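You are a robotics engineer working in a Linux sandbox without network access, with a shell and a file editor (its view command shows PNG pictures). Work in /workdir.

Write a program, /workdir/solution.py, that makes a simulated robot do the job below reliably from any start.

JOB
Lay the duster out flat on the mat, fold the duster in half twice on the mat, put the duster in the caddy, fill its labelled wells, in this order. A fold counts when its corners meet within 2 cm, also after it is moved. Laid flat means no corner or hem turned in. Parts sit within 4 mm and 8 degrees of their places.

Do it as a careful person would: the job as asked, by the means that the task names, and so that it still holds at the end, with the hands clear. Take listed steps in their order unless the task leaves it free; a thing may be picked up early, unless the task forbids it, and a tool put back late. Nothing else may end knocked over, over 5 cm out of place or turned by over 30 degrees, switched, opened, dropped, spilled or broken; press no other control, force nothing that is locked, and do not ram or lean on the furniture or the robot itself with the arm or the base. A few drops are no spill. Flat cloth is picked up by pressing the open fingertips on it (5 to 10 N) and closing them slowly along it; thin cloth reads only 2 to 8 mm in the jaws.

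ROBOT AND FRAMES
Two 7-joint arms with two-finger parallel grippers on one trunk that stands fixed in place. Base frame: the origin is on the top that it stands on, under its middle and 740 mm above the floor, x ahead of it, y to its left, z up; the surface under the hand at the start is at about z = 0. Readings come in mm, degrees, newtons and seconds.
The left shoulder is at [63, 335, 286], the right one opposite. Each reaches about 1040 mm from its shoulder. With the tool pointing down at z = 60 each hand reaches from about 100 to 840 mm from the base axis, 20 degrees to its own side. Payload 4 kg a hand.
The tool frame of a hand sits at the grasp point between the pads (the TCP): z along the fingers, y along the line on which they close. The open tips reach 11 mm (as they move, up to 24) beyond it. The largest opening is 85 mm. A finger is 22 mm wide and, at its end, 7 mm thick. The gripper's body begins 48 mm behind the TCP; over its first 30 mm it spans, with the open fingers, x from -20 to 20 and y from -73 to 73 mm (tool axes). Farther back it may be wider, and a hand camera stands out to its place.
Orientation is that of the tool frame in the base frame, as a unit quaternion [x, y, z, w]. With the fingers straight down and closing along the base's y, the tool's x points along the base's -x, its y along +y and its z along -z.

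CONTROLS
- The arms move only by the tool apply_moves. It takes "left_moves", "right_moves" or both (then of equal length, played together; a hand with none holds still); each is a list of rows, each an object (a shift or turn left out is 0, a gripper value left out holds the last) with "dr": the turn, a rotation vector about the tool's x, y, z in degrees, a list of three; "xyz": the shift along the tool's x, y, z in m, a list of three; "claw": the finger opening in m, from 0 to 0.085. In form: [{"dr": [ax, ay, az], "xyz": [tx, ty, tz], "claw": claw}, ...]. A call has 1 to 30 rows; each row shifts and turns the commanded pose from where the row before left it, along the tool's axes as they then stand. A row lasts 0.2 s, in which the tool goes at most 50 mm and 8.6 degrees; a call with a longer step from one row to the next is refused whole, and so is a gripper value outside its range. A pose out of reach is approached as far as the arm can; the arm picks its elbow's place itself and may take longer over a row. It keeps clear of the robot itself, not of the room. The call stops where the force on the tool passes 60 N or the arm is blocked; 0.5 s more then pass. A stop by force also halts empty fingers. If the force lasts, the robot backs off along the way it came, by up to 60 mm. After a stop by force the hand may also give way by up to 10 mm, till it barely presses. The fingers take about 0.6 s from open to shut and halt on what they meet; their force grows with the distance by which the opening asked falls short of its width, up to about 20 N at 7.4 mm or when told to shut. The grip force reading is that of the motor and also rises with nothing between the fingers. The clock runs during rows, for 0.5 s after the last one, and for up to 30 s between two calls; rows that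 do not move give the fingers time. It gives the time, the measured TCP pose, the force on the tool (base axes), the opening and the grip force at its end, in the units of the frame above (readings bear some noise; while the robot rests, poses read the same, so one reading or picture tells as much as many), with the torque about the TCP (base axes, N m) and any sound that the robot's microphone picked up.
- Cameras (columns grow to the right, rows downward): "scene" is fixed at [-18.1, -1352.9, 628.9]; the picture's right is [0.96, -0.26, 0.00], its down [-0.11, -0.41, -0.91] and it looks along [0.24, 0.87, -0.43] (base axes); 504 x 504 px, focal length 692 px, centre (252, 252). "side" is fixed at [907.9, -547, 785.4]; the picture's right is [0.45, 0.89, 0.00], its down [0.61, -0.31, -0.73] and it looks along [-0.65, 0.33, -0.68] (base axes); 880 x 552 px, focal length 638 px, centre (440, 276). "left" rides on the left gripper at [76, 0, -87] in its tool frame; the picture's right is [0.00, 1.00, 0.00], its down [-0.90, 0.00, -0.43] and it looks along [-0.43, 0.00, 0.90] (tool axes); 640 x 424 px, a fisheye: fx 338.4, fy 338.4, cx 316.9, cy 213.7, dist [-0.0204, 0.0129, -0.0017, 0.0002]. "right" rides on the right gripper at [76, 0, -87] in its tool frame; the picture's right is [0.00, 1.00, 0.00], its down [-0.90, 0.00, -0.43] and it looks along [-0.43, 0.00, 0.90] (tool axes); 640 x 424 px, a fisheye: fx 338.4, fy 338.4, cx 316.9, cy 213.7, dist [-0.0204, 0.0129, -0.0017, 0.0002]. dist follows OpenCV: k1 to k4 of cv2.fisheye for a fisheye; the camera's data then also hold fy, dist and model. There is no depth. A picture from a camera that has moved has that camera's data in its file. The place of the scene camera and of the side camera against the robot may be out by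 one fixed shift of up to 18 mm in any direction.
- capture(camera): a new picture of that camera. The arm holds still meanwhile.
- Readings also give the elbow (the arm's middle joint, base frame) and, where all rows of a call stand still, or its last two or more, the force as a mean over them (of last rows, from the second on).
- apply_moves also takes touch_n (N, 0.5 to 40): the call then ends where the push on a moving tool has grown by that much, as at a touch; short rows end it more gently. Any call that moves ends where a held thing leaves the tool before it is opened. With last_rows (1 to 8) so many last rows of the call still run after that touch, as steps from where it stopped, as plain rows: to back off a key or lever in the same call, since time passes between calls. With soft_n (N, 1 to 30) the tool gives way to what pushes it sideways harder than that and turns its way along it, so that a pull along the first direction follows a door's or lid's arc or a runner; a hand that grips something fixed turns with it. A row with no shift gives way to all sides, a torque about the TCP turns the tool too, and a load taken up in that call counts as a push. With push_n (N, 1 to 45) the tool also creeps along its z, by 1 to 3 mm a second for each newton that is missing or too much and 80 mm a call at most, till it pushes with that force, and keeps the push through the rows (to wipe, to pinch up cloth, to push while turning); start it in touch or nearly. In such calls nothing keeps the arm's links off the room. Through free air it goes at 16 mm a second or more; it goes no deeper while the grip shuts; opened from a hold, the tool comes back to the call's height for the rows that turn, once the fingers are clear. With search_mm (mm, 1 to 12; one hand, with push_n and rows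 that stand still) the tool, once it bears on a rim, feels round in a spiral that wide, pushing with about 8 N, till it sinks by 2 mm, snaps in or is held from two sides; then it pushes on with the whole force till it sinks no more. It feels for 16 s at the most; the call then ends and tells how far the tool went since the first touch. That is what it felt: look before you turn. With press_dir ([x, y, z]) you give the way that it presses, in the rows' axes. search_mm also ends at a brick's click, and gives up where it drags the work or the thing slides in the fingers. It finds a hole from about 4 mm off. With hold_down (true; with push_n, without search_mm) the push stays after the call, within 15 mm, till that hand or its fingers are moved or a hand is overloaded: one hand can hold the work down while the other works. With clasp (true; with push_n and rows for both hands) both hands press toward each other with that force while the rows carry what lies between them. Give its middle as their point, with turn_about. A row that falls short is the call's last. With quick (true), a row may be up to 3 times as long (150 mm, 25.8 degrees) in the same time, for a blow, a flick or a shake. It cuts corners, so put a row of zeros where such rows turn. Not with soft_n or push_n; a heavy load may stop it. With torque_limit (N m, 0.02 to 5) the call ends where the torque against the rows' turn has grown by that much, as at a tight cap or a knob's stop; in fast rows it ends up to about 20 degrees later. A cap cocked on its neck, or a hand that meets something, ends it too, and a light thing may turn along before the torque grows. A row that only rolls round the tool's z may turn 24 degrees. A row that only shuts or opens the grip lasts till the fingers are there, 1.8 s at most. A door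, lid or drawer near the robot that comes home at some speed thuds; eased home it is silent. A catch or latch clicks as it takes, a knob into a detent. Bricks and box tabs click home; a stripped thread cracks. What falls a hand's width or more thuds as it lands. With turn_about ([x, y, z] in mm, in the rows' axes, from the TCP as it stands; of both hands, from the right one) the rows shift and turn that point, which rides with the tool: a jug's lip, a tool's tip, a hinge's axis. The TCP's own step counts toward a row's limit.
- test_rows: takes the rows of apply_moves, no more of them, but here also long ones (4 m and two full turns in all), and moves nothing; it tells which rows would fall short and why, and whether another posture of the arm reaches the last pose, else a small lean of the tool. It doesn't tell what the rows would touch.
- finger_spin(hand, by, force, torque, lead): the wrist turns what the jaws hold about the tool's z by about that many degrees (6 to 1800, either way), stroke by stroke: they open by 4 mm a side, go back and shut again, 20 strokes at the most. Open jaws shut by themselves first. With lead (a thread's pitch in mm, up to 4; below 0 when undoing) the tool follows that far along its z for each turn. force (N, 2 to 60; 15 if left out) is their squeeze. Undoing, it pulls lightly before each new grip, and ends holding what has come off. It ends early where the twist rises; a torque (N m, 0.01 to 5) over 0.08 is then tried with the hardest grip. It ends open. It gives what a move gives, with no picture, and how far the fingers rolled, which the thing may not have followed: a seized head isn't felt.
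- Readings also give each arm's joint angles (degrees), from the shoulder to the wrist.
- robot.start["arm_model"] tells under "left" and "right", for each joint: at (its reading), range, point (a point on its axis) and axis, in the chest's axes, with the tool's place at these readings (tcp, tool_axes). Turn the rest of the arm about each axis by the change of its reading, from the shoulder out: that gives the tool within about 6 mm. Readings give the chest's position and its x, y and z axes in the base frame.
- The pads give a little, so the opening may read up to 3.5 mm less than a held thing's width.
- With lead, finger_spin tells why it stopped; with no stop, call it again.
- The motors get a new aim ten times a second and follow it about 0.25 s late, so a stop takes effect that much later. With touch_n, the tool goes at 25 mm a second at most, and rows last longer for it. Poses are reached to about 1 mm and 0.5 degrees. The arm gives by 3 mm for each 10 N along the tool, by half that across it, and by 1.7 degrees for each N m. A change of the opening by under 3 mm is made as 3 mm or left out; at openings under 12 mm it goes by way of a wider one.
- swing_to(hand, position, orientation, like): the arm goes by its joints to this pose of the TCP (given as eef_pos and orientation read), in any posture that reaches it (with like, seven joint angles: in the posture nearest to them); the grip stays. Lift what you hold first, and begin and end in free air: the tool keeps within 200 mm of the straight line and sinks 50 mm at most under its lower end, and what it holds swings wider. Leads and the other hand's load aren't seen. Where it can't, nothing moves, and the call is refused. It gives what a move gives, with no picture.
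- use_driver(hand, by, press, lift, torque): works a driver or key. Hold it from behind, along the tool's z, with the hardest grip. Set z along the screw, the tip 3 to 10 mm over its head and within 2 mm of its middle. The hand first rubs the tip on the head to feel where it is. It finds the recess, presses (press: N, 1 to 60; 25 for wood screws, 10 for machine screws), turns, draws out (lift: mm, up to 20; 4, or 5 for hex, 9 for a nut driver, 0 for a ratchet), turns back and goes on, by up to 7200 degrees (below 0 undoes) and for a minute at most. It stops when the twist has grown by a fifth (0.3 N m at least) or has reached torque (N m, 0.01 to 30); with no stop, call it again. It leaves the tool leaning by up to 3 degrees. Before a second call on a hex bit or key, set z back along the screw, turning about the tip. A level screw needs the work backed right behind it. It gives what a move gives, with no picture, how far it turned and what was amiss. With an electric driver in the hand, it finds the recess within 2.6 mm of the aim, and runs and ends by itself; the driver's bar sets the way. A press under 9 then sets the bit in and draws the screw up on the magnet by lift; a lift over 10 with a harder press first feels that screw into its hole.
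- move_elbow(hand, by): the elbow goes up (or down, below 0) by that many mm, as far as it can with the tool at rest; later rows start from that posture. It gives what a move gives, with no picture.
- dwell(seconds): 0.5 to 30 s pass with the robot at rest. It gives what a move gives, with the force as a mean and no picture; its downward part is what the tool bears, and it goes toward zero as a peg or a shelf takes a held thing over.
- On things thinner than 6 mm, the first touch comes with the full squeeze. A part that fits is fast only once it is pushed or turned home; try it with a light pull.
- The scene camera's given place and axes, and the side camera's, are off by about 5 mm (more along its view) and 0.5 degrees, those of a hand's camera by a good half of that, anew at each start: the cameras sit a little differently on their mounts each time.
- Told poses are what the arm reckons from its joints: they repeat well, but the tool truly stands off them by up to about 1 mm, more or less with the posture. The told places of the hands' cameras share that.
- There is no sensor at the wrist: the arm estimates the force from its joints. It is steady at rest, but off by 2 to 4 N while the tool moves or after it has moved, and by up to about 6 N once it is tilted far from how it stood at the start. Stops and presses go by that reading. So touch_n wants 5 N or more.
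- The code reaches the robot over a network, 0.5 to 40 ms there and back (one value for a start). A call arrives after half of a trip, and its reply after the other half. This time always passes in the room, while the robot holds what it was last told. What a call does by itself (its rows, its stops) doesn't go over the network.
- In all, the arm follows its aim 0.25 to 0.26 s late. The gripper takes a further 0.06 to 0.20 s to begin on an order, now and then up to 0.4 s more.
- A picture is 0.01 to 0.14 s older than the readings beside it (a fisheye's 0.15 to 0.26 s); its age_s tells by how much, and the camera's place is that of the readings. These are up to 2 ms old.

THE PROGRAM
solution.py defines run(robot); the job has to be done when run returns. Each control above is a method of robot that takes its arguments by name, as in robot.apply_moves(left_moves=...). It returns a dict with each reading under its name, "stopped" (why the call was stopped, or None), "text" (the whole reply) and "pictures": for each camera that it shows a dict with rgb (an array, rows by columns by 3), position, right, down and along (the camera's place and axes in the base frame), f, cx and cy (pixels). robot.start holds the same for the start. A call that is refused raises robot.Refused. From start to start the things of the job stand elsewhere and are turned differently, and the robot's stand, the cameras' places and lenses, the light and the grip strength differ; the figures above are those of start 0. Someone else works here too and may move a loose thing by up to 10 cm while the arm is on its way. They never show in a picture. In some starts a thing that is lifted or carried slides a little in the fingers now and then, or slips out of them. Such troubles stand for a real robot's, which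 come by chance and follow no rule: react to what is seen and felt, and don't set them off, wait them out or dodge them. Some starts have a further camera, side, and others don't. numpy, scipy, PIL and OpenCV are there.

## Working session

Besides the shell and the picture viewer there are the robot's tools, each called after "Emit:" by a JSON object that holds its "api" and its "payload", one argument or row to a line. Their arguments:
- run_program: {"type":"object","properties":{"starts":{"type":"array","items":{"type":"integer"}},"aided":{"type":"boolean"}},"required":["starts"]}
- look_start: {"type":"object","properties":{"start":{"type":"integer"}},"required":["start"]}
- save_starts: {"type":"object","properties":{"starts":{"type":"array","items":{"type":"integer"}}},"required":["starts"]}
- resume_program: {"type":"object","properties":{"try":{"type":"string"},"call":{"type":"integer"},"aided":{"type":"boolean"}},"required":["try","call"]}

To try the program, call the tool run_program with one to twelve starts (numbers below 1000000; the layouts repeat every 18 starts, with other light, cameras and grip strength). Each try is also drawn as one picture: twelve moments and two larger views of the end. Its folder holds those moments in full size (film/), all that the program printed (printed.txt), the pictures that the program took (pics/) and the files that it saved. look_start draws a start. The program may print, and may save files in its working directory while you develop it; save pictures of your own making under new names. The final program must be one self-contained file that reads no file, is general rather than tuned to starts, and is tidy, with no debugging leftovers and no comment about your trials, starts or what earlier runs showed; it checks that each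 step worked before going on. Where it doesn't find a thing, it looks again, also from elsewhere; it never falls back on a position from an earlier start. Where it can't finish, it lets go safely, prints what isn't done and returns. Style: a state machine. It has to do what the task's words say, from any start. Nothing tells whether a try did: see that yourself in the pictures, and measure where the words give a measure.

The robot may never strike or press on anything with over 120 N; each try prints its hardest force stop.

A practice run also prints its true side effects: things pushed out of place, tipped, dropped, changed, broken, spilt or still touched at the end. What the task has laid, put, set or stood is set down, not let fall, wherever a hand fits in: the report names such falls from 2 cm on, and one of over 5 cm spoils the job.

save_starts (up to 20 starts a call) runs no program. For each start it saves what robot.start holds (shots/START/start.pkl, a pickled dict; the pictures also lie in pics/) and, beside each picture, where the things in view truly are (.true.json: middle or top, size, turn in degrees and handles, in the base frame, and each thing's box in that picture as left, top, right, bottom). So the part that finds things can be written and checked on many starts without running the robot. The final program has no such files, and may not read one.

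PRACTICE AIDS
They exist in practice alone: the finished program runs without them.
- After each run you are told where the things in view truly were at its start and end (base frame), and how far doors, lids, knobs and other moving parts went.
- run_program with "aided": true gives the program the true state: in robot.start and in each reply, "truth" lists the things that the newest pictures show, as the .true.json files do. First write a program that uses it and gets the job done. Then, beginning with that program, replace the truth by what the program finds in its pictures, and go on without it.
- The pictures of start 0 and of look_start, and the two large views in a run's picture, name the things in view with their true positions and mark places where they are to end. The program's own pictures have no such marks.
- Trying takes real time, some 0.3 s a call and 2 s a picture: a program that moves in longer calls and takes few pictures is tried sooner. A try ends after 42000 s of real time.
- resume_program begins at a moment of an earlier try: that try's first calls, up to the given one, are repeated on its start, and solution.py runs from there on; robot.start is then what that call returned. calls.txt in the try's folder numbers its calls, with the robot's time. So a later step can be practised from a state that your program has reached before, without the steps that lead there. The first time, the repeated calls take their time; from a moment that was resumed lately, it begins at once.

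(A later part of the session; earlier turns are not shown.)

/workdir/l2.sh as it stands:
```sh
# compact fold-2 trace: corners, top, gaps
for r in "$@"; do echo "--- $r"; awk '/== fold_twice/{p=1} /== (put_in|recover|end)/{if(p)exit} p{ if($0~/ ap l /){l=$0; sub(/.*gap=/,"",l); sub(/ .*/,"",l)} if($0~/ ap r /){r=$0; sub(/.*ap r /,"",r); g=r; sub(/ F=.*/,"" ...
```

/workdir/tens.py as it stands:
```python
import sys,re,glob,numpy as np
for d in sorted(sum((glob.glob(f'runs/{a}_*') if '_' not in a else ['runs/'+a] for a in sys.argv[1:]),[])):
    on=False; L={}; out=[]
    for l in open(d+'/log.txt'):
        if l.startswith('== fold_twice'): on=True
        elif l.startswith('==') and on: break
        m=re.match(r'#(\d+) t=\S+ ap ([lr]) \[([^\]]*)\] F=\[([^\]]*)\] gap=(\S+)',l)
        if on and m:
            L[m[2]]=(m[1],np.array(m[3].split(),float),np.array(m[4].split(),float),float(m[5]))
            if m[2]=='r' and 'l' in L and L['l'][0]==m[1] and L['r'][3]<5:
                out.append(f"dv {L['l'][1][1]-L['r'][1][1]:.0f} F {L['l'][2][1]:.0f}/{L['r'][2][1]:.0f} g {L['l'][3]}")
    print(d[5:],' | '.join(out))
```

Emit:
{"api": "run_program", "payload": {
  "starts": [0,9,14,19,21,23,28,29,33,34,35,22],
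  "aided": true
}}

```text
start 0: the program ran to its end; ended at 400 s after 235 calls; force stops 0; side effects: none; picture: runs/143_start0/film.png
truly, at the start (base frame, mm): duster middle [408.0, -481.0, 17.0], its own corners [[263.0, -501.0, 12.0], [415.0, -634.0, 5.0], [525.0, -516.0, 5.0], [384.0, -338.0, 5.0]], 34% lying open; mat top [110.0, -103.0, 2.0], turned 45.0 degrees; caddy top [406.0, -480.0, 4.0], turned 48.0 degrees; caddy middle [432.0, -451.0, 13.0], turned -42.0 degrees; tool oil dropper middle [211.0, -404.0, 54.0], turned 60.0 degrees; polish tin middle [324.0, -250.0, 24.0], turned -98.0 degrees; grease stick middle [433.0, -179.0, 40.0], turned -55.0 degrees; round brush middle [311.0, -349.0, 53.0], turned -49.0 degrees; deep twenty-four socket middle [585.0, -682.0, 33.0], turned -57.0 degrees; spark plug socket middle [641.0, -623.0, 32.0], turned -66.0 degrees; short thirty-two socket middle [524.0, -744.0, 19.0], turned 151.0 degrees; tall socket extension middle [639.0, -740.0, 63.0], turned -75.0 degrees; deep eighteen socket middle [576.0, -797.0, 33.0], turned 165.0 degrees; drive adaptor middle [705.0, -565.0, 20.0], turned -58.0 degrees; deep twenty-seven socket middle [699.0, -679.0, 33.0], turned -60.0 degrees; short twenty-four socket middle [756.0, -619.0, 19.0], turned 175.0 degrees
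truly, at the end (base frame, mm): duster middle [422.0, -484.0, 11.0], its own corners [[432.0, -352.0, 11.0], [426.0, -363.0, 9.0], [375.0, -463.0, 12.0], [434.0, -360.0, 5.0]], 26% lying open; mat top [110.0, -103.0, 2.0], turned 45.0 degrees; caddy top [406.0, -480.0, 4.0], turned 47.0 degrees; caddy middle [433.0, -452.0, 13.0], turned -43.0 degrees; tool oil dropper middle [450.0, -305.0, 58.0], turned -100.0 degrees; polish tin middle [497.0, -348.0, 27.0], turned -87.0 degrees; grease stick middle [543.0, -390.0, 44.0], turned -74.0 degrees; round brush middle [580.0, -424.0, 57.0], turned -104.0 degrees; deep twenty-four socket middle [585.0, -682.0, 33.0], turned -57.0 degrees; spark plug socket middle [641.0, -623.0, 32.0], turned -66.0 degrees; short thirty-two socket middle [524.0, -744.0, 19.0], turned 151.0 degrees; drive adaptor middle [705.0, -565.0, 20.0], turned -58.0 degrees; tall socket extension middle [639.0, -740.0, 63.0], turned -75.0 degrees; deep twenty-seven socket middle [699.0, -679.0, 33.0], turned -60.0 degrees; deep eighteen socket middle [576.0, -797.0, 33.0], turned 165.0 degrees; short twenty-four socket middle [756.0, -619.0, 19.0], turned 175.0 degrees
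The job is done.

start 9: the program ran to its end; ended at 562 s after 272 calls; force stops 0; side effects: none; picture: runs/143_start9/film.png
truly, at the start (base frame, mm): duster middle [409.0, -511.0, 17.0], its own corners [[263.0, -524.0, 12.0], [407.0, -664.0, 5.0], [523.0, -552.0, 5.0], [393.0, -367.0, 5.0]], 35% lying open; mat top [110.0, -103.0, 2.0], turned 45.0 degrees; caddy top [407.0, -510.0, 4.0], turned 45.0 degrees; caddy middle [434.0, -483.0, 13.0], turned -45.0 degrees; tool oil dropper middle [206.0, -420.0, 54.0], turned -105.0 degrees; polish tin middle [362.0, -257.0, 23.0], turned 96.0 degrees; grease stick middle [258.0, -356.0, 40.0], turned -135.0 degrees; round brush middle [316.0, -374.0, 53.0], turned -57.0 degrees; short thirty-two socket middle [524.0, -744.0, 19.0], turned 151.0 degrees; deep twenty-four socket middle [584.0, -682.0, 33.0], turned -57.0 degrees; spark plug socket middle [641.0, -624.0, 32.0], turned -66.0 degrees; tall socket extension middle [638.0, -740.0, 63.0], turned -75.0 degrees; deep eighteen socket middle [576.0, -797.0, 33.0], turned 165.0 degrees; deep twenty-seven socket middle [698.0, -679.0, 33.0], turned -60.0 degrees; drive adaptor middle [705.0, -565.0, 20.0], turned -58.0 degrees; short twenty-four socket middle [756.0, -619.0, 19.0], turned 175.0 degrees
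truly, at the end (base frame, mm): duster middle [168.0, -85.0, 5.0], its own corners [[410.0, -49.0, 5.0], [185.0, -322.0, 3.0], [14.0, -151.0, 28.0], [200.0, 68.0, 4.0]], 79% lying open; mat top [110.0, -103.0, 2.0], turned 45.0 degrees; caddy top [407.0, -510.0, 4.0], turned 45.0 degrees; caddy middle [434.0, -483.0, 13.0], turned -45.0 degrees; tool oil dropper middle [597.0, -146.0, 54.0], turned -150.0 degrees; polish tin middle [716.0, -331.0, 23.0], turned 97.0 degrees; grease stick middle [648.0, -196.0, 40.0], turned 135.0 degrees; round brush middle [698.0, -247.0, 53.0], turned -56.0 degrees
fold_once: the first fold is not even
lay_anew: the duster does not lie open
lay_anew: the left hand has no cloth
lay_anew: the duster does not lie open
lay_anew: a move fell short of its pose
lay_anew: the duster does not lie open
Not done: lay the duster flat, fold it once, fold it again, put it in the caddy, put the oil in its well, put the polish in its well, put the grease in its well, put the brush in its well.

start 14: the program ran to its end; ended at 383 s after 217 calls; force stops 0; side effects: none; picture: runs/143_start14/film.png
truly, at the start (base frame, mm): duster middle [434.0, -515.0, 17.0], its own corners [[290.0, -540.0, 12.0], [447.0, -667.0, 5.0], [553.0, -546.0, 5.0], [405.0, -372.0, 5.0]], 35% lying open; mat top [110.0, -103.0, 2.0], turned 45.0 degrees; caddy top [432.0, -514.0, 4.0], turned 50.0 degrees; caddy middle [457.0, -484.0, 13.0], turned -40.0 degrees; tool oil dropper middle [188.0, -400.0, 54.0], turned 135.0 degrees; polish tin middle [336.0, -277.0, 23.0], turned -133.0 degrees; grease stick middle [244.0, -361.0, 40.0], turned 47.0 degrees; round brush middle [297.0, -336.0, 53.0], turned -26.0 degrees; deep twenty-four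 socket middle [584.0, -682.0, 33.0], turned -57.0 degrees; short thirty-two socket middle [524.0, -744.0, 19.0], turned 151.0 degrees; spark plug socket middle [641.0, -624.0, 32.0], turned -66.0 degrees; tall socket extension middle [638.0, -740.0, 63.0], turned -75.0 degrees; deep eighteen socket middle [576.0, -797.0, 33.0], turned 165.0 degrees; drive adaptor middle [705.0, -565.0, 20.0], turned -58.0 degrees; deep twenty-seven socket middle [698.0, -679.0, 33.0], turned -60.0 degrees
truly, at the end (base frame, mm): duster middle [438.0, -508.0, 9.0], its own corners [[434.0, -381.0, 8.0], [431.0, -386.0, 9.0], [425.0, -395.0, 12.0], [429.0, -389.0, 5.0]], 26% lying open; mat top [110.0, -103.0, 2.0], turned 45.0 degrees; caddy top [432.0, -513.0, 4.0], turned 49.0 degrees; caddy middle [457.0, -484.0, 13.0], turned -41.0 degrees; tool oil dropper middle [470.0, -337.0, 58.0], turned 76.0 degrees; polish tin middle [518.0, -378.0, 27.0], turned -144.0 degrees; grease stick middle [564.0, -419.0, 44.0], turned 159.0 degrees; round brush middle [603.0, -451.0, 57.0], turned -56.0 degrees; deep twenty-four socket middle [584.0, -682.0, 33.0], turned -57.0 degrees; spark plug socket middle [641.0, -624.0, 32.0], turned -66.0 degrees; short thirty-two socket middle [524.0, -744.0, 19.0], turned 151.0 degrees; tall socket extension middle [638.0, -740.0, 63.0], turned -75.0 degrees; drive adaptor middle [705.0, -565.0, 20.0], turned -58.0 degrees; deep twenty-seven socket middle [698.0, -679.0, 33.0], turned -60.0 degrees; deep eighteen socket middle [576.0, -797.0, 33.0], turned 165.0 degrees; short twenty-four socket middle [756.0, -619.0, 19.0], turned 175.0 degrees
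park: a move was stopped: stopped in row 12 (right hand): the held thing left the tool; the commanded pose is now the measured one
The job is done.

start 19: the program ran to its end; ended at 562 s after 317 calls; force stops 0; side effects: none; picture: runs/143_start19/film.png
truly, at the start (base frame, mm): duster middle [382.0, -490.0, 17.0], its own corners [[236.0, -497.0, 12.0], [374.0, -643.0, 5.0], [495.0, -536.0, 5.0], [372.0, -345.0, 5.0]], 35% lying open; mat top [110.0, -103.0, 2.0], turned 45.0 degrees; caddy top [380.0, -489.0, 4.0], turned 42.0 degrees; caddy middle [409.0, -463.0, 13.0], turned -48.0 degrees; tool oil dropper middle [330.0, -268.0, 54.0], turned 175.0 degrees; polish tin middle [479.0, -222.0, 23.0], turned -167.0 degrees; grease stick middle [225.0, -404.0, 40.0], turned 19.0 degrees; round brush middle [272.0, -333.0, 53.0], turned -34.0 degrees; deep twenty-four socket middle [584.0, -682.0, 33.0], turned -57.0 degrees; spark plug socket middle [641.0, -624.0, 32.0], turned -66.0 degrees; short thirty-two socket middle [524.0, -744.0, 19.0], turned 151.0 degrees; tall socket extension middle [638.0, -740.0, 63.0], turned -75.0 degrees; drive adaptor middle [705.0, -565.0, 20.0], turned -58.0 degrees; deep eighteen socket middle [576.0, -797.0, 33.0], turned 165.0 degrees; deep twenty-seven socket middle [698.0, -679.0, 33.0], turned -60.0 degrees; short twenty-four socket middle [756.0, -619.0, 19.0], turned 175.0 degrees
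truly, at the end (base frame, mm): duster middle [394.0, -481.0, 9.0], its own corners [[404.0, -357.0, 6.0], [398.0, -354.0, 7.0], [394.0, -362.0, 10.0], [402.0, -367.0, 5.0]], 26% lying open; mat top [110.0, -103.0, 2.0], turned 45.0 degrees; caddy top [383.0, -485.0, 4.0], turned 41.0 degrees; caddy middle [412.0, -460.0, 13.0], turned -49.0 degrees; tool oil dropper middle [445.0, -315.0, 58.0], turned 119.0 degrees; polish tin middle [724.0, -279.0, 26.0], turned -177.0 degrees; grease stick middle [579.0, -129.0, 40.0], turned -40.0 degrees; round brush middle [637.0, -194.0, 53.0], turned -38.0 degrees; drive adaptor middle [705.0, -565.0, 20.0], turned -58.0 degrees; spark plug socket middle [641.0, -624.0, 32.0], turned -66.0 degrees; short twenty-four socket middle [756.0, -619.0, 19.0], turned 175.0 degrees; deep twenty-seven socket middle [698.0, -679.0, 33.0], turned -60.0 degrees; deep twenty-four socket middle [584.0, -682.0, 33.0], turned -57.0 degrees
fill: a move was stopped: stopped in row 12 (right hand): the held thing left the tool; the commanded pose is now the measured one
fill: the polish is not in the hand
park: a move fell short of its pose
park: a move fell short of its pose
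park: a move fell short of its pose
park: a move fell short of its pose
park: a move fell short of its pose
park: a move fell short of its pose
park: a move was stopped: stopped in row 12 (right hand): the arm was blocked; the commanded pose is now the measured one
recover: a move was stopped: stopped in row 2 (right hand): the arm was blocked; the commanded pose is now the measured one
recover: a move was stopped: stopped in row 2 (right hand): the arm was blocked; the commanded pose is now the measured one
recover: a move was stopped: stopped in row 2 (right hand): the arm was blocked (hand on something outside); the commanded pose is now the measured one
recover: a move was stopped: stopped in row 2 (right hand): the arm was blocked; the commanded pose is now the measured one
recover: a move was stopped: stopped in row 2 (right hand): the arm was blocked; the commanded pose is now the measured one
Not done: put the polish in its well, put the grease in its well, put the brush in its well.

start 21: the program ran to its end; ended at 370 s after 202 calls; force stops 0; side effects: none; picture: runs/143_start21/film.png
truly, at the start (base frame, mm): duster middle [456.0, -515.0, 17.0], its own corners [[326.0, -582.0, 12.0], [513.0, -657.0, 5.0], [578.0, -510.0, 5.0], [387.0, -388.0, 5.0]], 35% lying open; mat top [110.0, -103.0, 2.0], turned 45.0 degrees; caddy top [454.0, -515.0, 4.0], turned 67.0 degrees; caddy middle [469.0, -479.0, 13.0], turned -23.0 degrees; tool oil dropper middle [194.0, -448.0, 54.0], turned -1.0 degrees; polish tin middle [360.0, -206.0, 24.0], turned 28.0 degrees; grease stick middle [229.0, -393.0, 40.0], turned -55.0 degrees; round brush middle [353.0, -293.0, 53.0], turned -21.0 degrees; deep twenty-four socket middle [584.0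, -682.0, 33.0], turned -57.0 degrees; spark plug socket middle [641.0, -624.0, 32.0], turned -66.0 degrees; short thirty-two socket middle [524.0, -744.0, 19.0], turned 151.0 degrees; tall socket extension middle [638.0, -740.0, 63.0], turned -75.0 degrees; drive adaptor middle [705.0, -565.0, 20.0], turned -58.0 degrees; deep twenty-seven socket middle [698.0, -679.0, 33.0], turned -60.0 degrees; deep eighteen socket middle [576.0, -797.0, 33.0], turned 165.0 degrees
truly, at the end (base frame, mm): duster middle [462.0, -507.0, 8.0], its own corners [[421.0, -384.0, 7.0], [420.0, -391.0, 10.0], [417.0, -404.0, 13.0], [423.0, -395.0, 5.0]], 27% lying open; mat top [110.0, -103.0, 2.0], turned 45.0 degrees; caddy top [454.0, -516.0, 4.0], turned 67.0 degrees; caddy middle [470.0, -480.0, 13.0], turned -23.0 degrees; tool oil dropper middle [438.0, -336.0, 58.0], turned 1.0 degrees; polish tin middle [495.0, -360.0, 27.0], turned 34.0 degrees; grease stick middle [551.0, -384.0, 44.0], turned 14.0 degrees; round brush middle [600.0, -406.0, 57.0], turned -35.0 degrees; spark plug socket middle [641.0, -624.0, 32.0], turned -66.0 degrees; deep twenty-four socket middle [584.0, -682.0, 33.0], turned -57.0 degrees; drive adaptor middle [705.0, -565.0, 20.0], turned -58.0 degrees; short thirty-two socket middle [524.0, -744.0, 19.0], turned 151.0 degrees; tall socket extension middle [638.0, -740.0, 63.0], turned -75.0 degrees; deep twenty-seven socket middle [698.0, -679.0, 33.0], turned -60.0 degrees; deep eighteen socket middle [576.0, -797.0, 33.0], turned 165.0 degrees; short twenty-four socket middle [756.0, -619.0, 19.0], turned 175.0 degrees
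The job is done.

start 23: the program ran to its end; ended at 557 s after 313 calls; force stops 0; side effects: none; picture: runs/143_start23/film.png
truly, at the start (base frame, mm): duster middle [466.0, -448.0, 17.0], its own corners [[320.0, -467.0, 12.0], [471.0, -601.0, 5.0], [582.0, -484.0, 5.0], [443.0, -305.0, 5.0]], 35% lying open; mat top [110.0, -103.0, 2.0], turned 45.0 degrees; caddy top [463.0, -447.0, 4.0], turned 47.0 degrees; caddy middle [490.0, -419.0, 13.0], turned -43.0 degrees; tool oil dropper middle [228.0, -455.0, 54.0], turned -172.0 degrees; polish tin middle [323.0, -252.0, 24.0], turned -44.0 degrees; grease stick middle [263.0, -380.0, 40.0], turned 171.0 degrees; round brush middle [295.0, -304.0, 53.0], turned -50.0 degrees; deep twenty-four socket middle [584.0, -682.0, 33.0], turned -57.0 degrees; short thirty-two socket middle [524.0, -744.0, 19.0], turned 151.0 degrees; spark plug socket middle [641.0, -624.0, 32.0], turned -66.0 degrees; tall socket extension middle [638.0, -740.0, 63.0], turned -75.0 degrees; deep eighteen socket middle [576.0, -797.0, 33.0], turned 165.0 degrees; deep twenty-seven socket middle [698.0, -679.0, 33.0], turned -60.0 degrees; drive adaptor middle [705.0, -565.0, 20.0], turned -58.0 degrees; short twenty-four socket middle [756.0, -619.0, 19.0], turned 175.0 degrees
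truly, at the end (base frame, mm): duster middle [479.0, -447.0, 8.0], its own corners [[484.0, -316.0, 6.0], [474.0, -324.0, 9.0], [467.0, -334.0, 12.0], [488.0, -328.0, 5.0]], 27% lying open; mat top [110.0, -103.0, 2.0], turned 45.0 degrees; caddy top [469.0, -449.0, 4.0], turned 45.0 degrees; caddy middle [496.0, -421.0, 13.0], turned -45.0 degrees; tool oil dropper middle [520.0, -275.0, 58.0], turned 168.0 degrees; polish tin middle [565.0, -320.0, 27.0], turned -64.0 degrees; grease stick middle [609.0, -363.0, 44.0], turned 162.0 degrees; round brush middle [645.0, -398.0, 57.0], turned 45.0 degrees; spark plug socket middle [641.0, -624.0, 32.0], turned -66.0 degrees; deep twenty-four socket middle [584.0, -682.0, 33.0], turned -57.0 degrees; drive adaptor middle [705.0, -565.0, 20.0], turned -58.0 degrees; short thirty-two socket middle [524.0, -744.0, 19.0], turned 151.0 degrees; tall socket extension middle [638.0, -740.0, 63.0], turned -75.0 degrees; deep twenty-seven socket middle [698.0, -679.0, 33.0], turned -60.0 degrees; short twenty-four socket middle [756.0, -619.0, 19.0], turned 175.0 degrees; deep eighteen socket middle [576.0, -797.0, 33.0], turned 165.0 degrees
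park: a move was stopped: stopped in row 3 (right hand): the held thing left the tool; the commanded pose is now the measured one
park: a move was stopped: stopped in row 4 (right hand): the held thing left the tool; the commanded pose is now the measured one
park: a move was stopped: stopped in row 6 (right hand): the held thing left the tool; the commanded pose is now the measured one
recover: the oil was not found
park: a move was stopped: stopped in row 13 (right hand): the held thing left the tool; the commanded pose is now the measured one
The job is done.

start 28: the program ran to its end; ended at 431 s after 234 calls; force stops 0; side effects: none; picture: runs/143_start28/film.png
truly, at the start (base frame, mm): duster middle [475.0, -422.0, 17.0], its own corners [[329.0, -411.0, 12.0], [450.0, -572.0, 5.0], [582.0, -480.0, 5.0], [482.0, -276.0, 5.0]], 34% lying open; mat top [110.0, -103.0, 2.0], turned 45.0 degrees; caddy top [473.0, -420.0, 4.0], turned 36.0 degrees; caddy middle [505.0, -397.0, 13.0], turned -54.0 degrees; tool oil dropper middle [239.0, -440.0, 54.0], turned -92.0 degrees; polish tin middle [356.0, -237.0, 23.0], turned -18.0 degrees; grease stick middle [458.0, -188.0, 40.0], turned -69.0 degrees; round brush middle [283.0, -364.0, 53.0], turned -75.0 degrees; deep twenty-four socket middle [585.0, -682.0, 33.0], turned -57.0 degrees; short thirty-two socket middle [524.0, -744.0, 19.0], turned 151.0 degrees; spark plug socket middle [641.0, -623.0, 32.0], turned -66.0 degrees; tall socket extension middle [639.0, -740.0, 63.0], turned -75.0 degrees; deep eighteen socket middle [576.0, -797.0, 33.0], turned 165.0 degrees; drive adaptor middle [705.0, -565.0, 20.0], turned -58.0 degrees; deep twenty-seven socket middle [699.0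, -679.0, 33.0], turned -60.0 degrees; short twenty-four socket middle [756.0, -619.0, 19.0], turned 175.0 degrees
truly, at the end (base frame, mm): duster middle [479.0, -421.0, 9.0], its own corners [[507.0, -296.0, 8.0], [497.0, -299.0, 9.0], [492.0, -305.0, 12.0], [501.0, -305.0, 5.0]], 27% lying open; mat top [110.0, -103.0, 2.0], turned 45.0 degrees; caddy top [473.0, -421.0, 4.0], turned 35.0 degrees; caddy middle [505.0, -399.0, 13.0], turned -55.0 degrees; tool oil dropper middle [551.0, -258.0, 58.0], turned -108.0 degrees; polish tin middle [588.0, -310.0, 27.0], turned -50.0 degrees; grease stick middle [624.0, -360.0, 44.0], turned -95.0 degrees; round brush middle [653.0, -401.0, 57.0], turned -24.0 degrees; spark plug socket middle [641.0, -623.0, 32.0], turned -66.0 degrees; drive adaptor middle [705.0, -565.0, 20.0], turned -58.0 degrees; deep twenty-four socket middle [585.0, -682.0, 33.0], turned -57.0 degrees; deep twenty-seven socket middle [699.0, -679.0, 33.0], turned -60.0 degrees; tall socket extension middle [639.0, -740.0, 63.0], turned -75.0 degrees; short thirty-two socket middle [524.0, -744.0, 19.0], turned 151.0 degrees; short twenty-four socket middle [756.0, -619.0, 19.0], turned 175.0 degrees; deep eighteen socket middle [576.0, -797.0, 33.0], turned 165.0 degrees
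fill: the brush is not where it was
The job is done.

start 29: the program ran to its end; ended at 395 s after 207 calls; force stops 0; side effects: none; picture: runs/143_start29/film.png
truly, at the start (base frame, mm): duster middle [464.0, -454.0, 17.0], its own corners [[321.0, -486.0, 12.0], [483.0, -606.0, 5.0], [583.0, -480.0, 5.0], [428.0, -313.0, 5.0]], 35% lying open; mat top [110.0, -103.0, 2.0], turned 45.0 degrees; caddy top [461.0, -453.0, 4.0], turned 52.0 degrees; caddy middle [485.0, -423.0, 13.0], turned -38.0 degrees; tool oil dropper middle [174.0, -433.0, 54.0], turned -163.0 degrees; polish tin middle [370.0, -238.0, 23.0], turned 126.0 degrees; grease stick middle [277.0, -375.0, 40.0], turned 77.0 degrees; round brush middle [311.0, -289.0, 53.0], turned -53.0 degrees; deep twenty-four socket middle [585.0, -682.0, 33.0], turned -57.0 degrees; spark plug socket middle [641.0, -623.0, 32.0], turned -66.0 degrees; short thirty-two socket middle [524.0, -744.0, 19.0], turned 151.0 degrees; tall socket extension middle [639.0, -740.0, 63.0], turned -75.0 degrees; drive adaptor middle [705.0, -565.0, 20.0], turned -58.0 degrees; deep twenty-seven socket middle [699.0, -679.0, 33.0], turned -60.0 degrees; deep eighteen socket middle [576.0, -797.0, 33.0], turned 165.0 degrees; short twenty-four socket middle [756.0, -619.0, 19.0], turned 175.0 degrees
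truly, at the end (base frame, mm): duster middle [467.0, -448.0, 9.0], its own corners [[453.0, -318.0, 9.0], [441.0, -327.0, 11.0], [432.0, -344.0, 13.0], [454.0, -327.0, 6.0]], 27% lying open; mat top [110.0, -103.0, 2.0], turned 45.0 degrees; caddy top [461.0, -453.0, 4.0], turned 52.0 degrees; caddy middle [485.0, -423.0, 13.0], turned -38.0 degrees; tool oil dropper middle [580.0, -127.0, 54.0], turned -144.0 degrees; polish tin middle [733.0, -314.0, 23.0], turned 129.0 degrees; grease stick middle [632.0, -178.0, 40.0], turned -163.0 degrees; round brush middle [681.0, -229.0, 53.0], turned -54.0 degrees; deep twenty-four socket middle [585.0, -682.0, 33.0], turned -57.0 degrees; spark plug socket middle [641.0, -623.0, 32.0], turned -66.0 degrees
put_in: the duster does not lie folded in the tray
lay_anew: the duster's corners cannot be reached
lay_anew: the duster's corners cannot be reached
lay_anew: the duster's corners cannot be reached
lay_anew: the duster's corners cannot be reached
lay_anew: the duster's corners cannot be reached
Not done: lay the duster flat, fold it once, fold it again, put it in the caddy, put the oil in its well, put the polish in its well, put the grease in its well, put the brush in its well.

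start 33: the program ran to its end; ended at 406 s after 226 calls; force stops 0; side effects: none; picture: runs/143_start33/film.png
truly, at the start (base frame, mm): duster middle [387.0, -528.0, 17.0], its own corners [[241.0, -531.0, 12.0], [377.0, -680.0, 5.0], [499.0, -575.0, 5.0], [380.0, -382.0, 5.0]], 34% lying open; mat top [110.0, -103.0, 2.0], turned 45.0 degrees; caddy top [385.0, -526.0, 4.0], turned 41.0 degrees; caddy middle [415.0, -501.0, 13.0], turned -49.0 degrees; tool oil dropper middle [220.0, -458.0, 54.0], turned -64.0 degrees; polish tin middle [426.0, -239.0, 23.0], turned 106.0 degrees; grease stick middle [262.0, -380.0, 40.0], turned -72.0 degrees; round brush middle [301.0, -332.0, 53.0], turned -40.0 degrees; deep twenty-four socket middle [585.0, -682.0, 33.0], turned -57.0 degrees; short thirty-two socket middle [524.0, -744.0, 19.0], turned 151.0 degrees; spark plug socket middle [641.0, -623.0, 32.0], turned -66.0 degrees; tall socket extension middle [639.0, -740.0, 63.0], turned -75.0 degrees; deep eighteen socket middle [576.0, -797.0, 33.0], turned 165.0 degrees; deep twenty-seven socket middle [699.0, -679.0, 33.0], turned -60.0 degrees; drive adaptor middle [705.0, -565.0, 20.0], turned -58.0 degrees; short twenty-four socket middle [756.0, -619.0, 19.0], turned 175.0 degrees
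truly, at the end (base frame, mm): duster middle [393.0, -525.0, 9.0], its own corners [[407.0, -399.0, 7.0], [402.0, -401.0, 7.0], [402.0, -409.0, 10.0], [405.0, -407.0, 5.0]], 27% lying open; mat top [110.0, -103.0, 2.0], turned 45.0 degrees; caddy top [386.0, -525.0, 4.0], turned 41.0 degrees; caddy middle [416.0, -500.0, 13.0], turned -49.0 degrees; tool oil dropper middle [450.0, -355.0, 58.0], turned -86.0 degrees; polish tin middle [492.0, -403.0, 27.0], turned 86.0 degrees; grease stick middle [532.0, -450.0, 44.0], turned -104.0 degrees; round brush middle [565.0, -488.0, 57.0], turned -113.0 degrees; deep twenty-four socket middle [585.0, -682.0, 33.0], turned -57.0 degrees; short thirty-two socket middle [524.0, -744.0, 19.0], turned 151.0 degrees; spark plug socket middle [641.0, -623.0, 32.0], turned -66.0 degrees; tall socket extension middle [639.0, -740.0, 63.0], turned -75.0 degrees; deep eighteen socket middle [576.0, -797.0, 33.0], turned 165.0 degrees; drive adaptor middle [705.0, -565.0, 20.0], turned -58.0 degrees; deep twenty-seven socket middle [699.0, -679.0, 33.0], turned -60.0 degrees; short twenty-four socket middle [756.0, -619.0, 19.0], turned 175.0 degrees
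The job is done.

start 34: the program ran to its end; ended at 1593 s after 788 calls; force stops 0; side effects: none; picture: runs/143_start34/film.png
truly, at the start (base frame, mm): duster middle [471.0, -451.0, 17.0], its own corners [[329.0, -489.0, 12.0], [496.0, -602.0, 5.0], [591.0, -472.0, 5.0], [430.0, -311.0, 5.0]], 35% lying open; mat top [110.0, -103.0, 2.0], turned 45.0 degrees; caddy top [469.0, -450.0, 4.0], turned 55.0 degrees; caddy middle [491.0, -419.0, 13.0], turned -35.0 degrees; tool oil dropper middle [200.0, -504.0, 54.0], turned -159.0 degrees; polish tin middle [381.0, -211.0, 23.0], turned 88.0 degrees; grease stick middle [316.0, -273.0, 40.0], turned 41.0 degrees; round brush middle [230.0, -375.0, 53.0], turned -62.0 degrees; spark plug socket middle [641.0, -623.0, 32.0], turned -66.0 degrees; deep twenty-four socket middle [585.0, -682.0, 33.0], turned -57.0 degrees; drive adaptor middle [705.0, -565.0, 20.0], turned -58.0 degrees; short thirty-two socket middle [524.0, -744.0, 19.0], turned 151.0 degrees; tall socket extension middle [639.0, -740.0, 63.0], turned -75.0 degrees; deep twenty-seven socket middle [699.0, -679.0, 33.0], turned -60.0 degrees; deep eighteen socket middle [576.0, -797.0, 33.0], turned 165.0 degrees; short twenty-four socket middle [756.0, -619.0, 19.0], turned 175.0 degrees
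truly, at the end (base frame, mm): duster middle [280.0, 48.0, 7.0], its own corners [[326.0, -80.0, 8.0], [263.0, 238.0, 1.0], [373.0, 204.0, 7.0], [392.0, -135.0, 12.0]], 57% lying open; mat top [110.0, -103.0, 2.0], turned 45.0 degrees; caddy top [468.0, -450.0, 4.0], turned 54.0 degrees; caddy middle [491.0, -418.0, 13.0], turned -36.0 degrees; tool oil dropper middle [579.0, -127.0, 54.0], turned -165.0 degrees; polish tin middle [733.0, -312.0, 23.0], turned 87.0 degrees; grease stick middle [680.0, -227.0, 40.0], turned 26.0 degrees; round brush middle [630.0, -178.0, 53.0], turned -76.0 degrees
spread: a move was stopped: stopped in row 4 (left hand): the held thing left the tool; the commanded pose is now the measured one
fold_twice: the second fold is not even
lay_anew: a move was stopped: stopped in row 8 (left hand): the held thing left the tool; the commanded pose is now the measured one
lay_anew: the duster does not lie open
lay_anew: the duster does not lie open

start 35: the program ran to its end; ended at 356 s after 170 calls; force stops 0; side effects: duster is still touched; picture: runs/143_start35/film.png
truly, at the start (base frame, mm): duster middle [392.0, -500.0, 17.0], its own corners [[250.0, -464.0, 12.0], [342.0, -644.0, 5.0], [488.0, -576.0, 5.0], [424.0, -358.0, 5.0]], 35% lying open; mat top [110.0, -103.0, 2.0], turned 45.0 degrees; caddy top [391.0, -498.0, 4.0], turned 26.0 degrees; caddy middle [426.0, -481.0, 13.0], turned -64.0 degrees; tool oil dropper middle [174.0, -446.0, 54.0], turned -126.0 degrees; polish tin middle [429.0, -174.0, 23.0], turned 28.0 degrees; grease stick middle [225.0, -372.0, 40.0], turned 145.0 degrees; round brush middle [353.0, -272.0, 53.0], turned -18.0 degrees; deep twenty-four socket middle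 [584.0, -682.0, 33.0], turned -57.0 degrees; spark plug socket middle [641.0, -624.0, 32.0], turned -66.0 degrees; short thirty-two socket middle [524.0, -744.0, 19.0], turned 151.0 degrees; tall socket extension middle [638.0, -740.0, 63.0], turned -75.0 degrees; drive adaptor middle [705.0, -565.0, 20.0], turned -58.0 degrees; deep twenty-seven socket middle [698.0, -679.0, 33.0], turned -60.0 degrees; deep eighteen socket middle [576.0, -797.0, 33.0], turned 165.0 degrees; short twenty-four socket middle [756.0, -619.0, 19.0], turned 175.0 degrees
truly, at the end (base frame, mm): duster middle [313.0, -220.0, 120.0], its own corners [[437.0, -271.0, 6.0], [316.0, -149.0, 71.0], [253.0, -205.0, 155.0], [267.0, -232.0, 47.0]], 21% lying open; mat top [110.0, -103.0, 2.0], turned 45.0 degrees; caddy top [391.0, -498.0, 4.0], turned 26.0 degrees; caddy middle [426.0, -481.0, 13.0], turned -64.0 degrees; tool oil dropper middle [596.0, -145.0, 54.0], turned -155.0 degrees; polish tin middle [714.0, -332.0, 23.0], turned 28.0 degrees; grease stick middle [646.0, -196.0, 40.0], turned -80.0 degrees; round brush middle [697.0, -246.0, 53.0], turned -33.0 degrees
fold_twice: a move fell short of its pose
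fold_twice: the second fold is not even
lay_anew: a move was stopped: stopped in row 8 (left hand): the arm was blocked (upper arm on something outside); the commanded pose is now the measured one
recover: a move was stopped: stopped in row 2 (left hand): the arm was blocked (upper arm on something outside); the commanded pose is now the measured one
recover: a move was stopped: stopped in row 2 (left hand): the arm was blocked (upper arm on something outside); the commanded pose is now the measured one
recover: a move was stopped: stopped in row 3 (left hand): the arm was blocked (upper arm on something outside); the commanded pose is now the measured one
recover: a move was stopped: stopped in row 3 (left hand): the arm was blocked (upper arm on something outside); the commanded pose is now the measured one
recover: a move was stopped: stopped in row 3 (left hand): the arm was blocked (upper arm on something outside); the commanded pose is now the measured one
the hands may not be clear: a move was stopped: stopped in row 3 (left hand): the arm was blocked (upper arm on something outside); the commanded pose is now the measured one
Not done: lay the duster flat, fold it once, fold it again, put it in the caddy, put the oil in its well, put the polish in its well, put the grease in its well, put the brush in its well.

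start 22: the program ran to its end; ended at 413 s after 230 calls; force stops 0; side effects: none; picture: runs/143_start22/film.png
truly, at the start (base frame, mm): duster middle [392.0, -526.0, 17.0], its own corners [[246.0, -512.0, 12.0], [364.0, -676.0, 5.0], [498.0, -587.0, 5.0], [402.0, -381.0, 5.0]], 34% lying open; mat top [110.0, -103.0, 2.0], turned 45.0 degrees; caddy top [390.0, -525.0, 4.0], turned 34.0 degrees; caddy middle [423.0, -503.0, 13.0], turned -56.0 degrees; tool oil dropper middle [174.0, -436.0, 54.0], turned -32.0 degrees; polish tin middle [396.0, -255.0, 23.0], turned 71.0 degrees; grease stick middle [266.0, -404.0, 40.0], turned 110.0 degrees; round brush middle [287.0, -322.0, 53.0], turned -50.0 degrees; spark plug socket middle [641.0, -624.0, 32.0], turned -66.0 degrees; deep twenty-four socket middle [584.0, -682.0, 33.0], turned -57.0 degrees; short thirty-two socket middle [524.0, -744.0, 19.0], turned 151.0 degrees; drive adaptor middle [705.0, -565.0, 20.0], turned -58.0 degrees; tall socket extension middle [638.0, -740.0, 63.0], turned -75.0 degrees; deep twenty-seven socket middle [698.0, -679.0, 33.0], turned -60.0 degrees; deep eighteen socket middle [576.0, -797.0, 33.0], turned 165.0 degrees; short twenty-four socket middle [756.0, -619.0, 19.0], turned 175.0 degrees
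truly, at the end (base frame, mm): duster middle [401.0, -518.0, 8.0], its own corners [[427.0, -390.0, 7.0], [430.0, -401.0, 8.0], [420.0, -410.0, 12.0], [425.0, -397.0, 5.0]], 27% lying open; mat top [110.0, -103.0, 2.0], turned 45.0 degrees; caddy top [390.0, -524.0, 4.0], turned 34.0 degrees; caddy middle [423.0, -502.0, 13.0], turned -56.0 degrees; tool oil dropper middle [474.0, -364.0, 58.0], turned -77.0 degrees; polish tin middle [509.0, -415.0, 27.0], turned 35.0 degrees; grease stick middle [542.0, -466.0, 44.0], turned 87.0 degrees; round brush middle [573.0, -509.0, 57.0], turned -97.0 degrees; deep twenty-four socket middle [584.0, -682.0, 33.0], turned -57.0 degrees; short thirty-two socket middle [524.0, -744.0, 19.0], turned 151.0 degrees; spark plug socket middle [641.0, -624.0, 32.0], turned -66.0 degrees; tall socket extension middle [638.0, -740.0, 63.0], turned -75.0 degrees; deep eighteen socket middle [576.0, -797.0, 33.0], turned 165.0 degrees; drive adaptor middle [705.0, -565.0, 20.0], turned -58.0 degrees; deep twenty-seven socket middle [698.0, -679.0, 33.0], turned -60.0 degrees; short twenty-four socket middle [756.0, -619.0, 19.0], turned 175.0 degrees
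park: a move was stopped: stopped in row 6 (right hand): the held thing left the tool; the commanded pose is now the measured one
The job is done.
```

```bash
cd /workdir; python res.py 143 | cut -c1-420; python tens.py 143
```

```text
143_start0 wells 4 mat A[-9, 78] [[13,6,0],[140,68,4],[3,10,-3]] 156/156 end [[12,3,-2],[119,38,1],[5,7,-6]] 125/125
143_start9 wells 0 <fold_once#97 the first fold is not even> lay_anew#122 <lay_anew#122 the duster does not lie open> lay_anew#148 lay_anew#153 lay_anew#159 lay_anew#164 lay_anew#169 lay_anew#174 <lay_anew#174 the left hand has no cloth> lay_anew#191 lay_anew#196 lay_anew#201 lay_anew#206 lay_anew#212 lay_anew#237 lay_anew#243 <lay_anew#243 a move fell short of its pose> lay_anew#259 end [[352,34,-2],[352,-208,23],[6
143_start14 wells 4 <park#12 row 12 (right hand): the held thing left the> mat A[-11, 58] [[7,-3,0],[9,-1,2],[9,6,-4]] 11/12 end [[6,1,1],[17,3,4],[10,2,-3]] 17/17
143_start19 wells 2 mat A[-12, 50] [[4,-6,1],[5,-2,3],[8,7,-1]] 14/14 <fill#146 row 12 (right hand): the held thing left the> <fill#179 the polish is not in the hand> <park#199 a move fell short of its pose> <park#299 row 12 (right hand): the arm was blocked; th> <recover#300 row 2 (right hand): the arm was blocked; the> <recover#306 row 2 (right hand): the arm was blocked (han> end [[2,-6,1],[10,-3,4],[8,6,-1]] 14/1
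143_start21 wells 4 mat A[-13, 54] [[7,-4,4],[17,2,6],[10,10,-1]] 17/18 end [[5,4,3],[17,11,6],[6,9,-2]] 20/21
143_start22 wells 4 <park#11 row 6 (right hand): the held thing left the > mat A[-6, 59] [[5,-3,1],[14,2,4],[5,8,-4]] 15/16 end [[5,10,1],[19,9,5],[6,4,-2]] 21/22
143_start23 wells 4 <park#25 row 3 (right hand): the held thing left the > <park#51 row 4 (right hand): the held thing left the > <park#69 row 6 (right hand): the held thing left the > <recover#77 the oil was not found> <park#133 row 13 (right hand): the held thing left the> mat A[-12, 54] [[16,-7,3],[17,-4,5],[4,15,0]] 24/24 end [[13,-1,3],[25,1,6],[6,11,-1]] 25/25
143_start28 wells 4 mat A[-12, 59] [[11,-9,3],[14,-9,6],[11,6,-2]] 16/18 <fill#187 the brush is not where it was> end [[9,-5,1],[17,-4,4],[10,2,-3]] 17/18
143_start29 wells 0 mat A[-11, 53] [[14,-11,1],[24,-9,4],[5,8,-2]] 25/26 <put_in#126 the duster does not lie folded in the tray> lay_anew#152 <lay_anew#152 the duster's corners cannot be reached> lay_anew#166 lay_anew#179 lay_anew#192 lay_anew#205 end [[15,-3,2],[34,3,4],[6,7,-3]] 33/34
143_start33 wells 4 mat A[-3, 49] [[7,-6,2],[7,1,4],[7,10,-1]] 16/17 end [[5,-2,0],[11,4,3],[7,5,-2]] 11/12
143_start34 wells 0 <spread#65 row 4 (left hand): the held thing left the t> <fold_twice#123 the second fold is not even> lay_anew#163 <lay_anew#163 row 8 (left hand): the held thing left the t> lay_anew#187 lay_anew#194 lay_anew#200 <lay_anew#200 the duster does not lie open> lay_anew#225 lay_anew#231 lay_anew#259 lay_anew#265 lay_anew#270 lay_anew#275 lay_anew#280 lay_anew#285 lay_anew#290 lay_anew#295 lay_anew#300
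143_start35 wells 0 <fold_twice#103 a move fell short of its pose> <fold_twice#123 the second fold is not even> lay_anew#158 <lay_anew#158 row 8 (left hand): the arm was blocked (uppe> <recover#164 row 2 (left hand): the arm was blocked (uppe> <recover#166 row 3 (left hand): the arm was blocked (uppe> end [[-1,-172,65],[83,-177,149],[89,-149,42]] 195/246
143_start0 dv 121 F 2/-2 g 2.8 | dv 125 F -3/-1 g 2.8 | dv 121 F -1/1 g 2.8 | dv 119 F -0/1 g 2.8
143_start14 dv 118 F -2/-2 g 4.4 | dv 123 F -2/5 g 4.4 | dv 120 F -2/7 g 4.4 | dv 120 F -4/10 g 4.4
143_start19 dv 119 F -2/3 g 4.3 | dv 122 F -4/5 g 4.3 | dv 120 F -6/8 g 4.3 | dv 119 F -5/6 g 4.3
143_start21 dv 119 F 0/2 g 4.0 | dv 123 F -2/2 g 4.0 | dv 120 F -1/4 g 4.0 | dv 119 F -2/3 g 4.0
143_start22 dv 121 F -2/3 g 4.0 | dv 123 F 0/0 g 4.0 | dv 121 F -3/2 g 4.0 | dv 119 F -1/-1 g 4.0
143_start23 dv 120 F -1/-0 g 5.2 | dv 125 F -2/1 g 5.5 | dv 122 F -1/2 g 5.5 | dv 120 F -0/0 g 5.5
143_start28 dv 120 F -1/1 g 6.0 | dv 124 F -3/1 g 6.0 | dv 121 F -2/3 g 6.0 | dv 119 F -2/1 g 6.0
143_start29 dv 121 F 1/1 g 4.9 | dv 124 F 0/-1 g 4.9 | dv 120 F -0/-2 g 4.9 | dv 120 F -1/-0 g 4.9
143_start33 dv 119 F -3/1 g 3.1 | dv 124 F -5/1 g 3.1 | dv 122 F -3/-1 g 3.1 | dv 120 F -2/-0 g 3.1
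143_start34 dv 118 F -0/3 g 2.7 | dv 123 F -2/3 g 2.7 | dv 120 F -4/5 g 3.0 | dv 120 F -5/4 g 3.0
143_start35 
143_start9 
```

```bash
cd /workdir && sh l2.sh 143_start0 143_start34 143_start35; grep -B5 -m1 'TROUBLE a move fell' runs/143_start35/log.txt | cut -c1-300
```

```text
--- 143_start0
 [[-101,46,5],[260,61,2],[266,72,1],[-94,54,3]] D 368/368 top 23.0 L6.5 R84.8 [343.2 88.5 89.3]
 [[-70,47,5],[277,124,15],[292,107,9],[-64,54,3]] D 367/367 top 112.0 L2.8 R84.8 [343.2 88.5 89.3]
 cloth_tip [291.6 107.1 2. ]
 [[-70,47,5],[269,132,3],[282,121,1],[-64,54,3]] D 360/360 top 112.0 L2.8 R34.0 [276.5 126.6 33.1]
 [[-70,47,5],[273,130,6],[288,115,1],[-64,54,3]] D 365/365 top 112.0 L2.8 R0.0 [276.5 126.5 33.1]
 [[-57,44,5],[288,140,11],[298,120,1],[-53,53,3]] D 363/363 top 112.0 L2.8 R85.2 [343.9 88.3 89.4]
 cloth_tip [300. 120.9 2. ]
 [[-57,44,5],[287,140,11],[291,128,1],[-53,53,3]] D 357/357 top 112.0 L2.8 R34.0 [279.7 140.3 33.7]
 [[-57,44,5],[281,130,13],[288,127,1],[-53,53,3]] D 354/354 top 112.0 L2.8 R2.0 [280.4 140.6 33.7]
 [[-57,44,5],[286,140,8],[296,123,1],[-53,53,3]] D 361/361 top 112.0 L2.8 R85.2 [343.9 88.3 89.5]
 cloth_tip [296.5 123.7 2. ]
 [[-57,44,5],[285,139,9],[288,129,1],[-53,53,3]] D 355/355 top 112.0 L2.8 R34.5 [273.5 144.1 33. ]
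 [[-57,44,5],[281,131,12],[288,134,1],[-53,53,3]] D 357/357 top 112.0 L2.8 R2.0 [273.5 144.1 33.1]
 [[-57,44,5],[287,139,11],[293,129,1],[-53,53,3]] D 360/360 top 112.0 L2.8 R85.2 [342.9 88. 90.1]
 cloth_tip [294.4 129.5 2. ]
 [[-57,44,5],[286,139,10],[291,132,1],[-53,53,3]] D 359/359 top 112.0 L2.8 R34.5 [276.1 149.8 32.6]
 [[-54,43,5],[284,136,12],[291,136,1],[-52,52,3]] D 358/358 top 112.0 L2.8 R2.0 [276.3 149.8 32.8]
 [[-35,75,5],[310,67,54],[327,71,1],[-31,83,3]] D 363/363 top 64.0 L2.8 R2.0 [314.1 93.2 58.6]
 [[-7,83,5],[186,66,137],[253,161,1],[-3,92,3]] D 272/272 top 145.0 L2.8 R2.0 [183.6 91.6 143.8]
 cloth_tip [-5.1 86.2 5. ]
 cloth_tip [17. 255.3 10. ]
 [[-7,83,5],[48,88,70],[177,150,27],[-3,92,3]] D 195/197 top 77.0 L2.8 R2.0 [41.9 113.3 71.5]
 cloth_tip [-5.5 83. 5. ]
 [[-8,78,6],[11,88,26],[138,155,34],[-4,88,3]] D 164/167 top 38.0 L2.8 R2.0 [9.1 113.4 32.3]
 [[-8,78,5],[7,88,22],[134,149,28],[-5,87,3]] D 159/161 top 38.0 L2.8 R19.5 [8.8 113.6 32.6]
 [[-9,78,6],[3,86,7],[132,147,26],[-6,88,3]] D 157/158 top 38.0 L2.8 R20.0 [-36.4 83.2 102.1]
 [[-9,78,6],[4,84,6],[132,141,9],[-6,88,3]] D 155/155 top 33.0 L44.0 R20.0 [-36.4 83.2 102.1]
 [[-9,78,5],[4,84,6],[130,147,12],[-6,88,3]] D 155/155 top 36.0 L44.0 R20.0 [-36.4 83.2 102.1]
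 [[-9,78,6],[4,84,6],[131,146,10],[-6,88,3]] D 156/156 top 35.0 L44.0 R20.0 [34.3 83.7 153.1]
 cloth [[-9,80],[175,74],[165,255],[-2,259]] sides [183.7 181.9 166.6 179.8] area 0.246 blunt [14.1 14.1 19.8 22.6]
--- 143_start34
 [[-101,45,12],[260,57,2],[267,69,2],[-92,52,5]] D 369/369 top 19.0 L7.2 R85.1 [343. 87.8 89.7]
 [[-87,42,12],[262,117,1],[263,132,1],[-79,49,5]] D 361/362 top 104.0 L4.6 R85.1 [343. 87.8 89.7]
 cloth_tip [264. 116.3 2. ]
 [[-87,42,12],[257,120,1],[256,141,2],[-79,49,5]] D 357/357 top 104.0 L4.6 R33.4 [247.6 135.8 32.3]
 [[-85,41,11],[251,117,7],[259,143,1],[-75,48,4]] D 358/359 top 103.0 L4.6 R1.9 [247.6 135.8 32.8]
 [[-83,40,11],[260,122,3],[264,144,1],[-73,47,4]] D 362/363 top 103.0 L4.6 R85.1 [342.9 88. 89.9]
 cloth_tip [266.4 143.7 2. ]
 [[-83,40,11],[259,124,5],[260,148,1],[-73,47,4]] D 360/360 top 103.0 L4.6 R33.4 [245.4 163.6 32.8]
 [[-81,40,11],[257,131,10],[252,144,17],[-71,47,4]] D 349/349 top 103.0 L4.6 R4.9 [245.5 163.3 32.8]
 [[-45,61,11],[302,47,54],[307,59,57],[-35,66,4]] D 352/355 top 61.0 L2.7 R3.0 [313.5 94.1 57.3]
 [[-14,57,11],[173,48,128],[178,59,134],[-4,63,4]] D 192/228 top 141.0 L2.7 R3.0 [181.2 92. 145.3]
 cloth_tip [-14.2 54.7 5. ]
 cloth_tip [3. 232.9 10. ]
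 [[-14,57,11],[33,38,58],[33,50,64],[-4,63,4]] D 50/72 top 73.0 L3.0 R3.0 [31. 84.4 71.7]
 cloth_tip [-9.7 52.2 5. ]
 [[-10,58,17],[-1,42,12],[4,49,24],[-3,65,5]] D 23/26 top 35.0 L3.0 R3.0 [1.4 83.4 33.3]
 [[-15,57,6],[-6,42,16],[-3,55,30],[-4,64,3]] D 21/28 top 35.0 L3.0 R20.1 [1.5 84.9 34.3]
 [[-15,57,10],[-6,42,15],[-1,54,30],[-4,64,4]] D 21/28 top 35.0 L3.0 R20.1 [-45. 52.2 102.2]
 [[-16,57,7],[-5,37,3],[-6,50,7],[-4,64,3]] D 26/26 top 42.0 L44.1 R20.1 [-45. 52.2 102.2]
 [[-16,57,7],[-6,37,3],[-6,49,7],[-4,62,3]] D 25/25 top 30.0 L44.1 R20.1 [-45. 52.2 102.2]
 cloth [[-2,38],[175,52],[151,239],[-8,235]] sides [177.7 188.9 159. 197.3] area 0.263 blunt [18.4 15.6 17. 53.9]
!! TROUBLE the second fold is not even
--- 143_start35
 [[-105,44,5],[257,45,2],[263,51,1],[-96,52,3]] D 368/368 top 18.0 L54.4 R85.3 [334.5 87.1 88.8]
 [[-104,43,5],[259,61,3],[264,59,1],[-96,52,3]] D 369/369 top 21.0 L10.9 R85.3 [334.5 87.1 88.8]
 [[-91,40,5],[256,123,7],[270,98,1],[-85,49,3]] D 366/366 top 107.0 L9.5 R85.3 [334.5 87.1 88.8]
!! TROUBLE a move fell short of its pose
     > left joints allow a turn about the tool's z of: [300.0, -110.0]
      own [[-104, 43, 5], [259, 61, 3], [264, 59, 1], [-96, 52, 3]] D 369/369 open 0.5 top 21.0
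#107 t=228.6 ap l [203.2 218.7 106.8] F=[ 0.8 -1.3 -2.3] gap=9.5 J=[ 38  34 -11 109 -10  14 -84] 
     > left joints allow a turn about the tool's z of: [330.0, -140.0]
      own [[-91, 40, 5], [256, 123, 7], [270, 98, 1], [-85, 49, 3]] D 366/366 open 0.46 top 107.0
!! TROUBLE a move fell short of its pose
```

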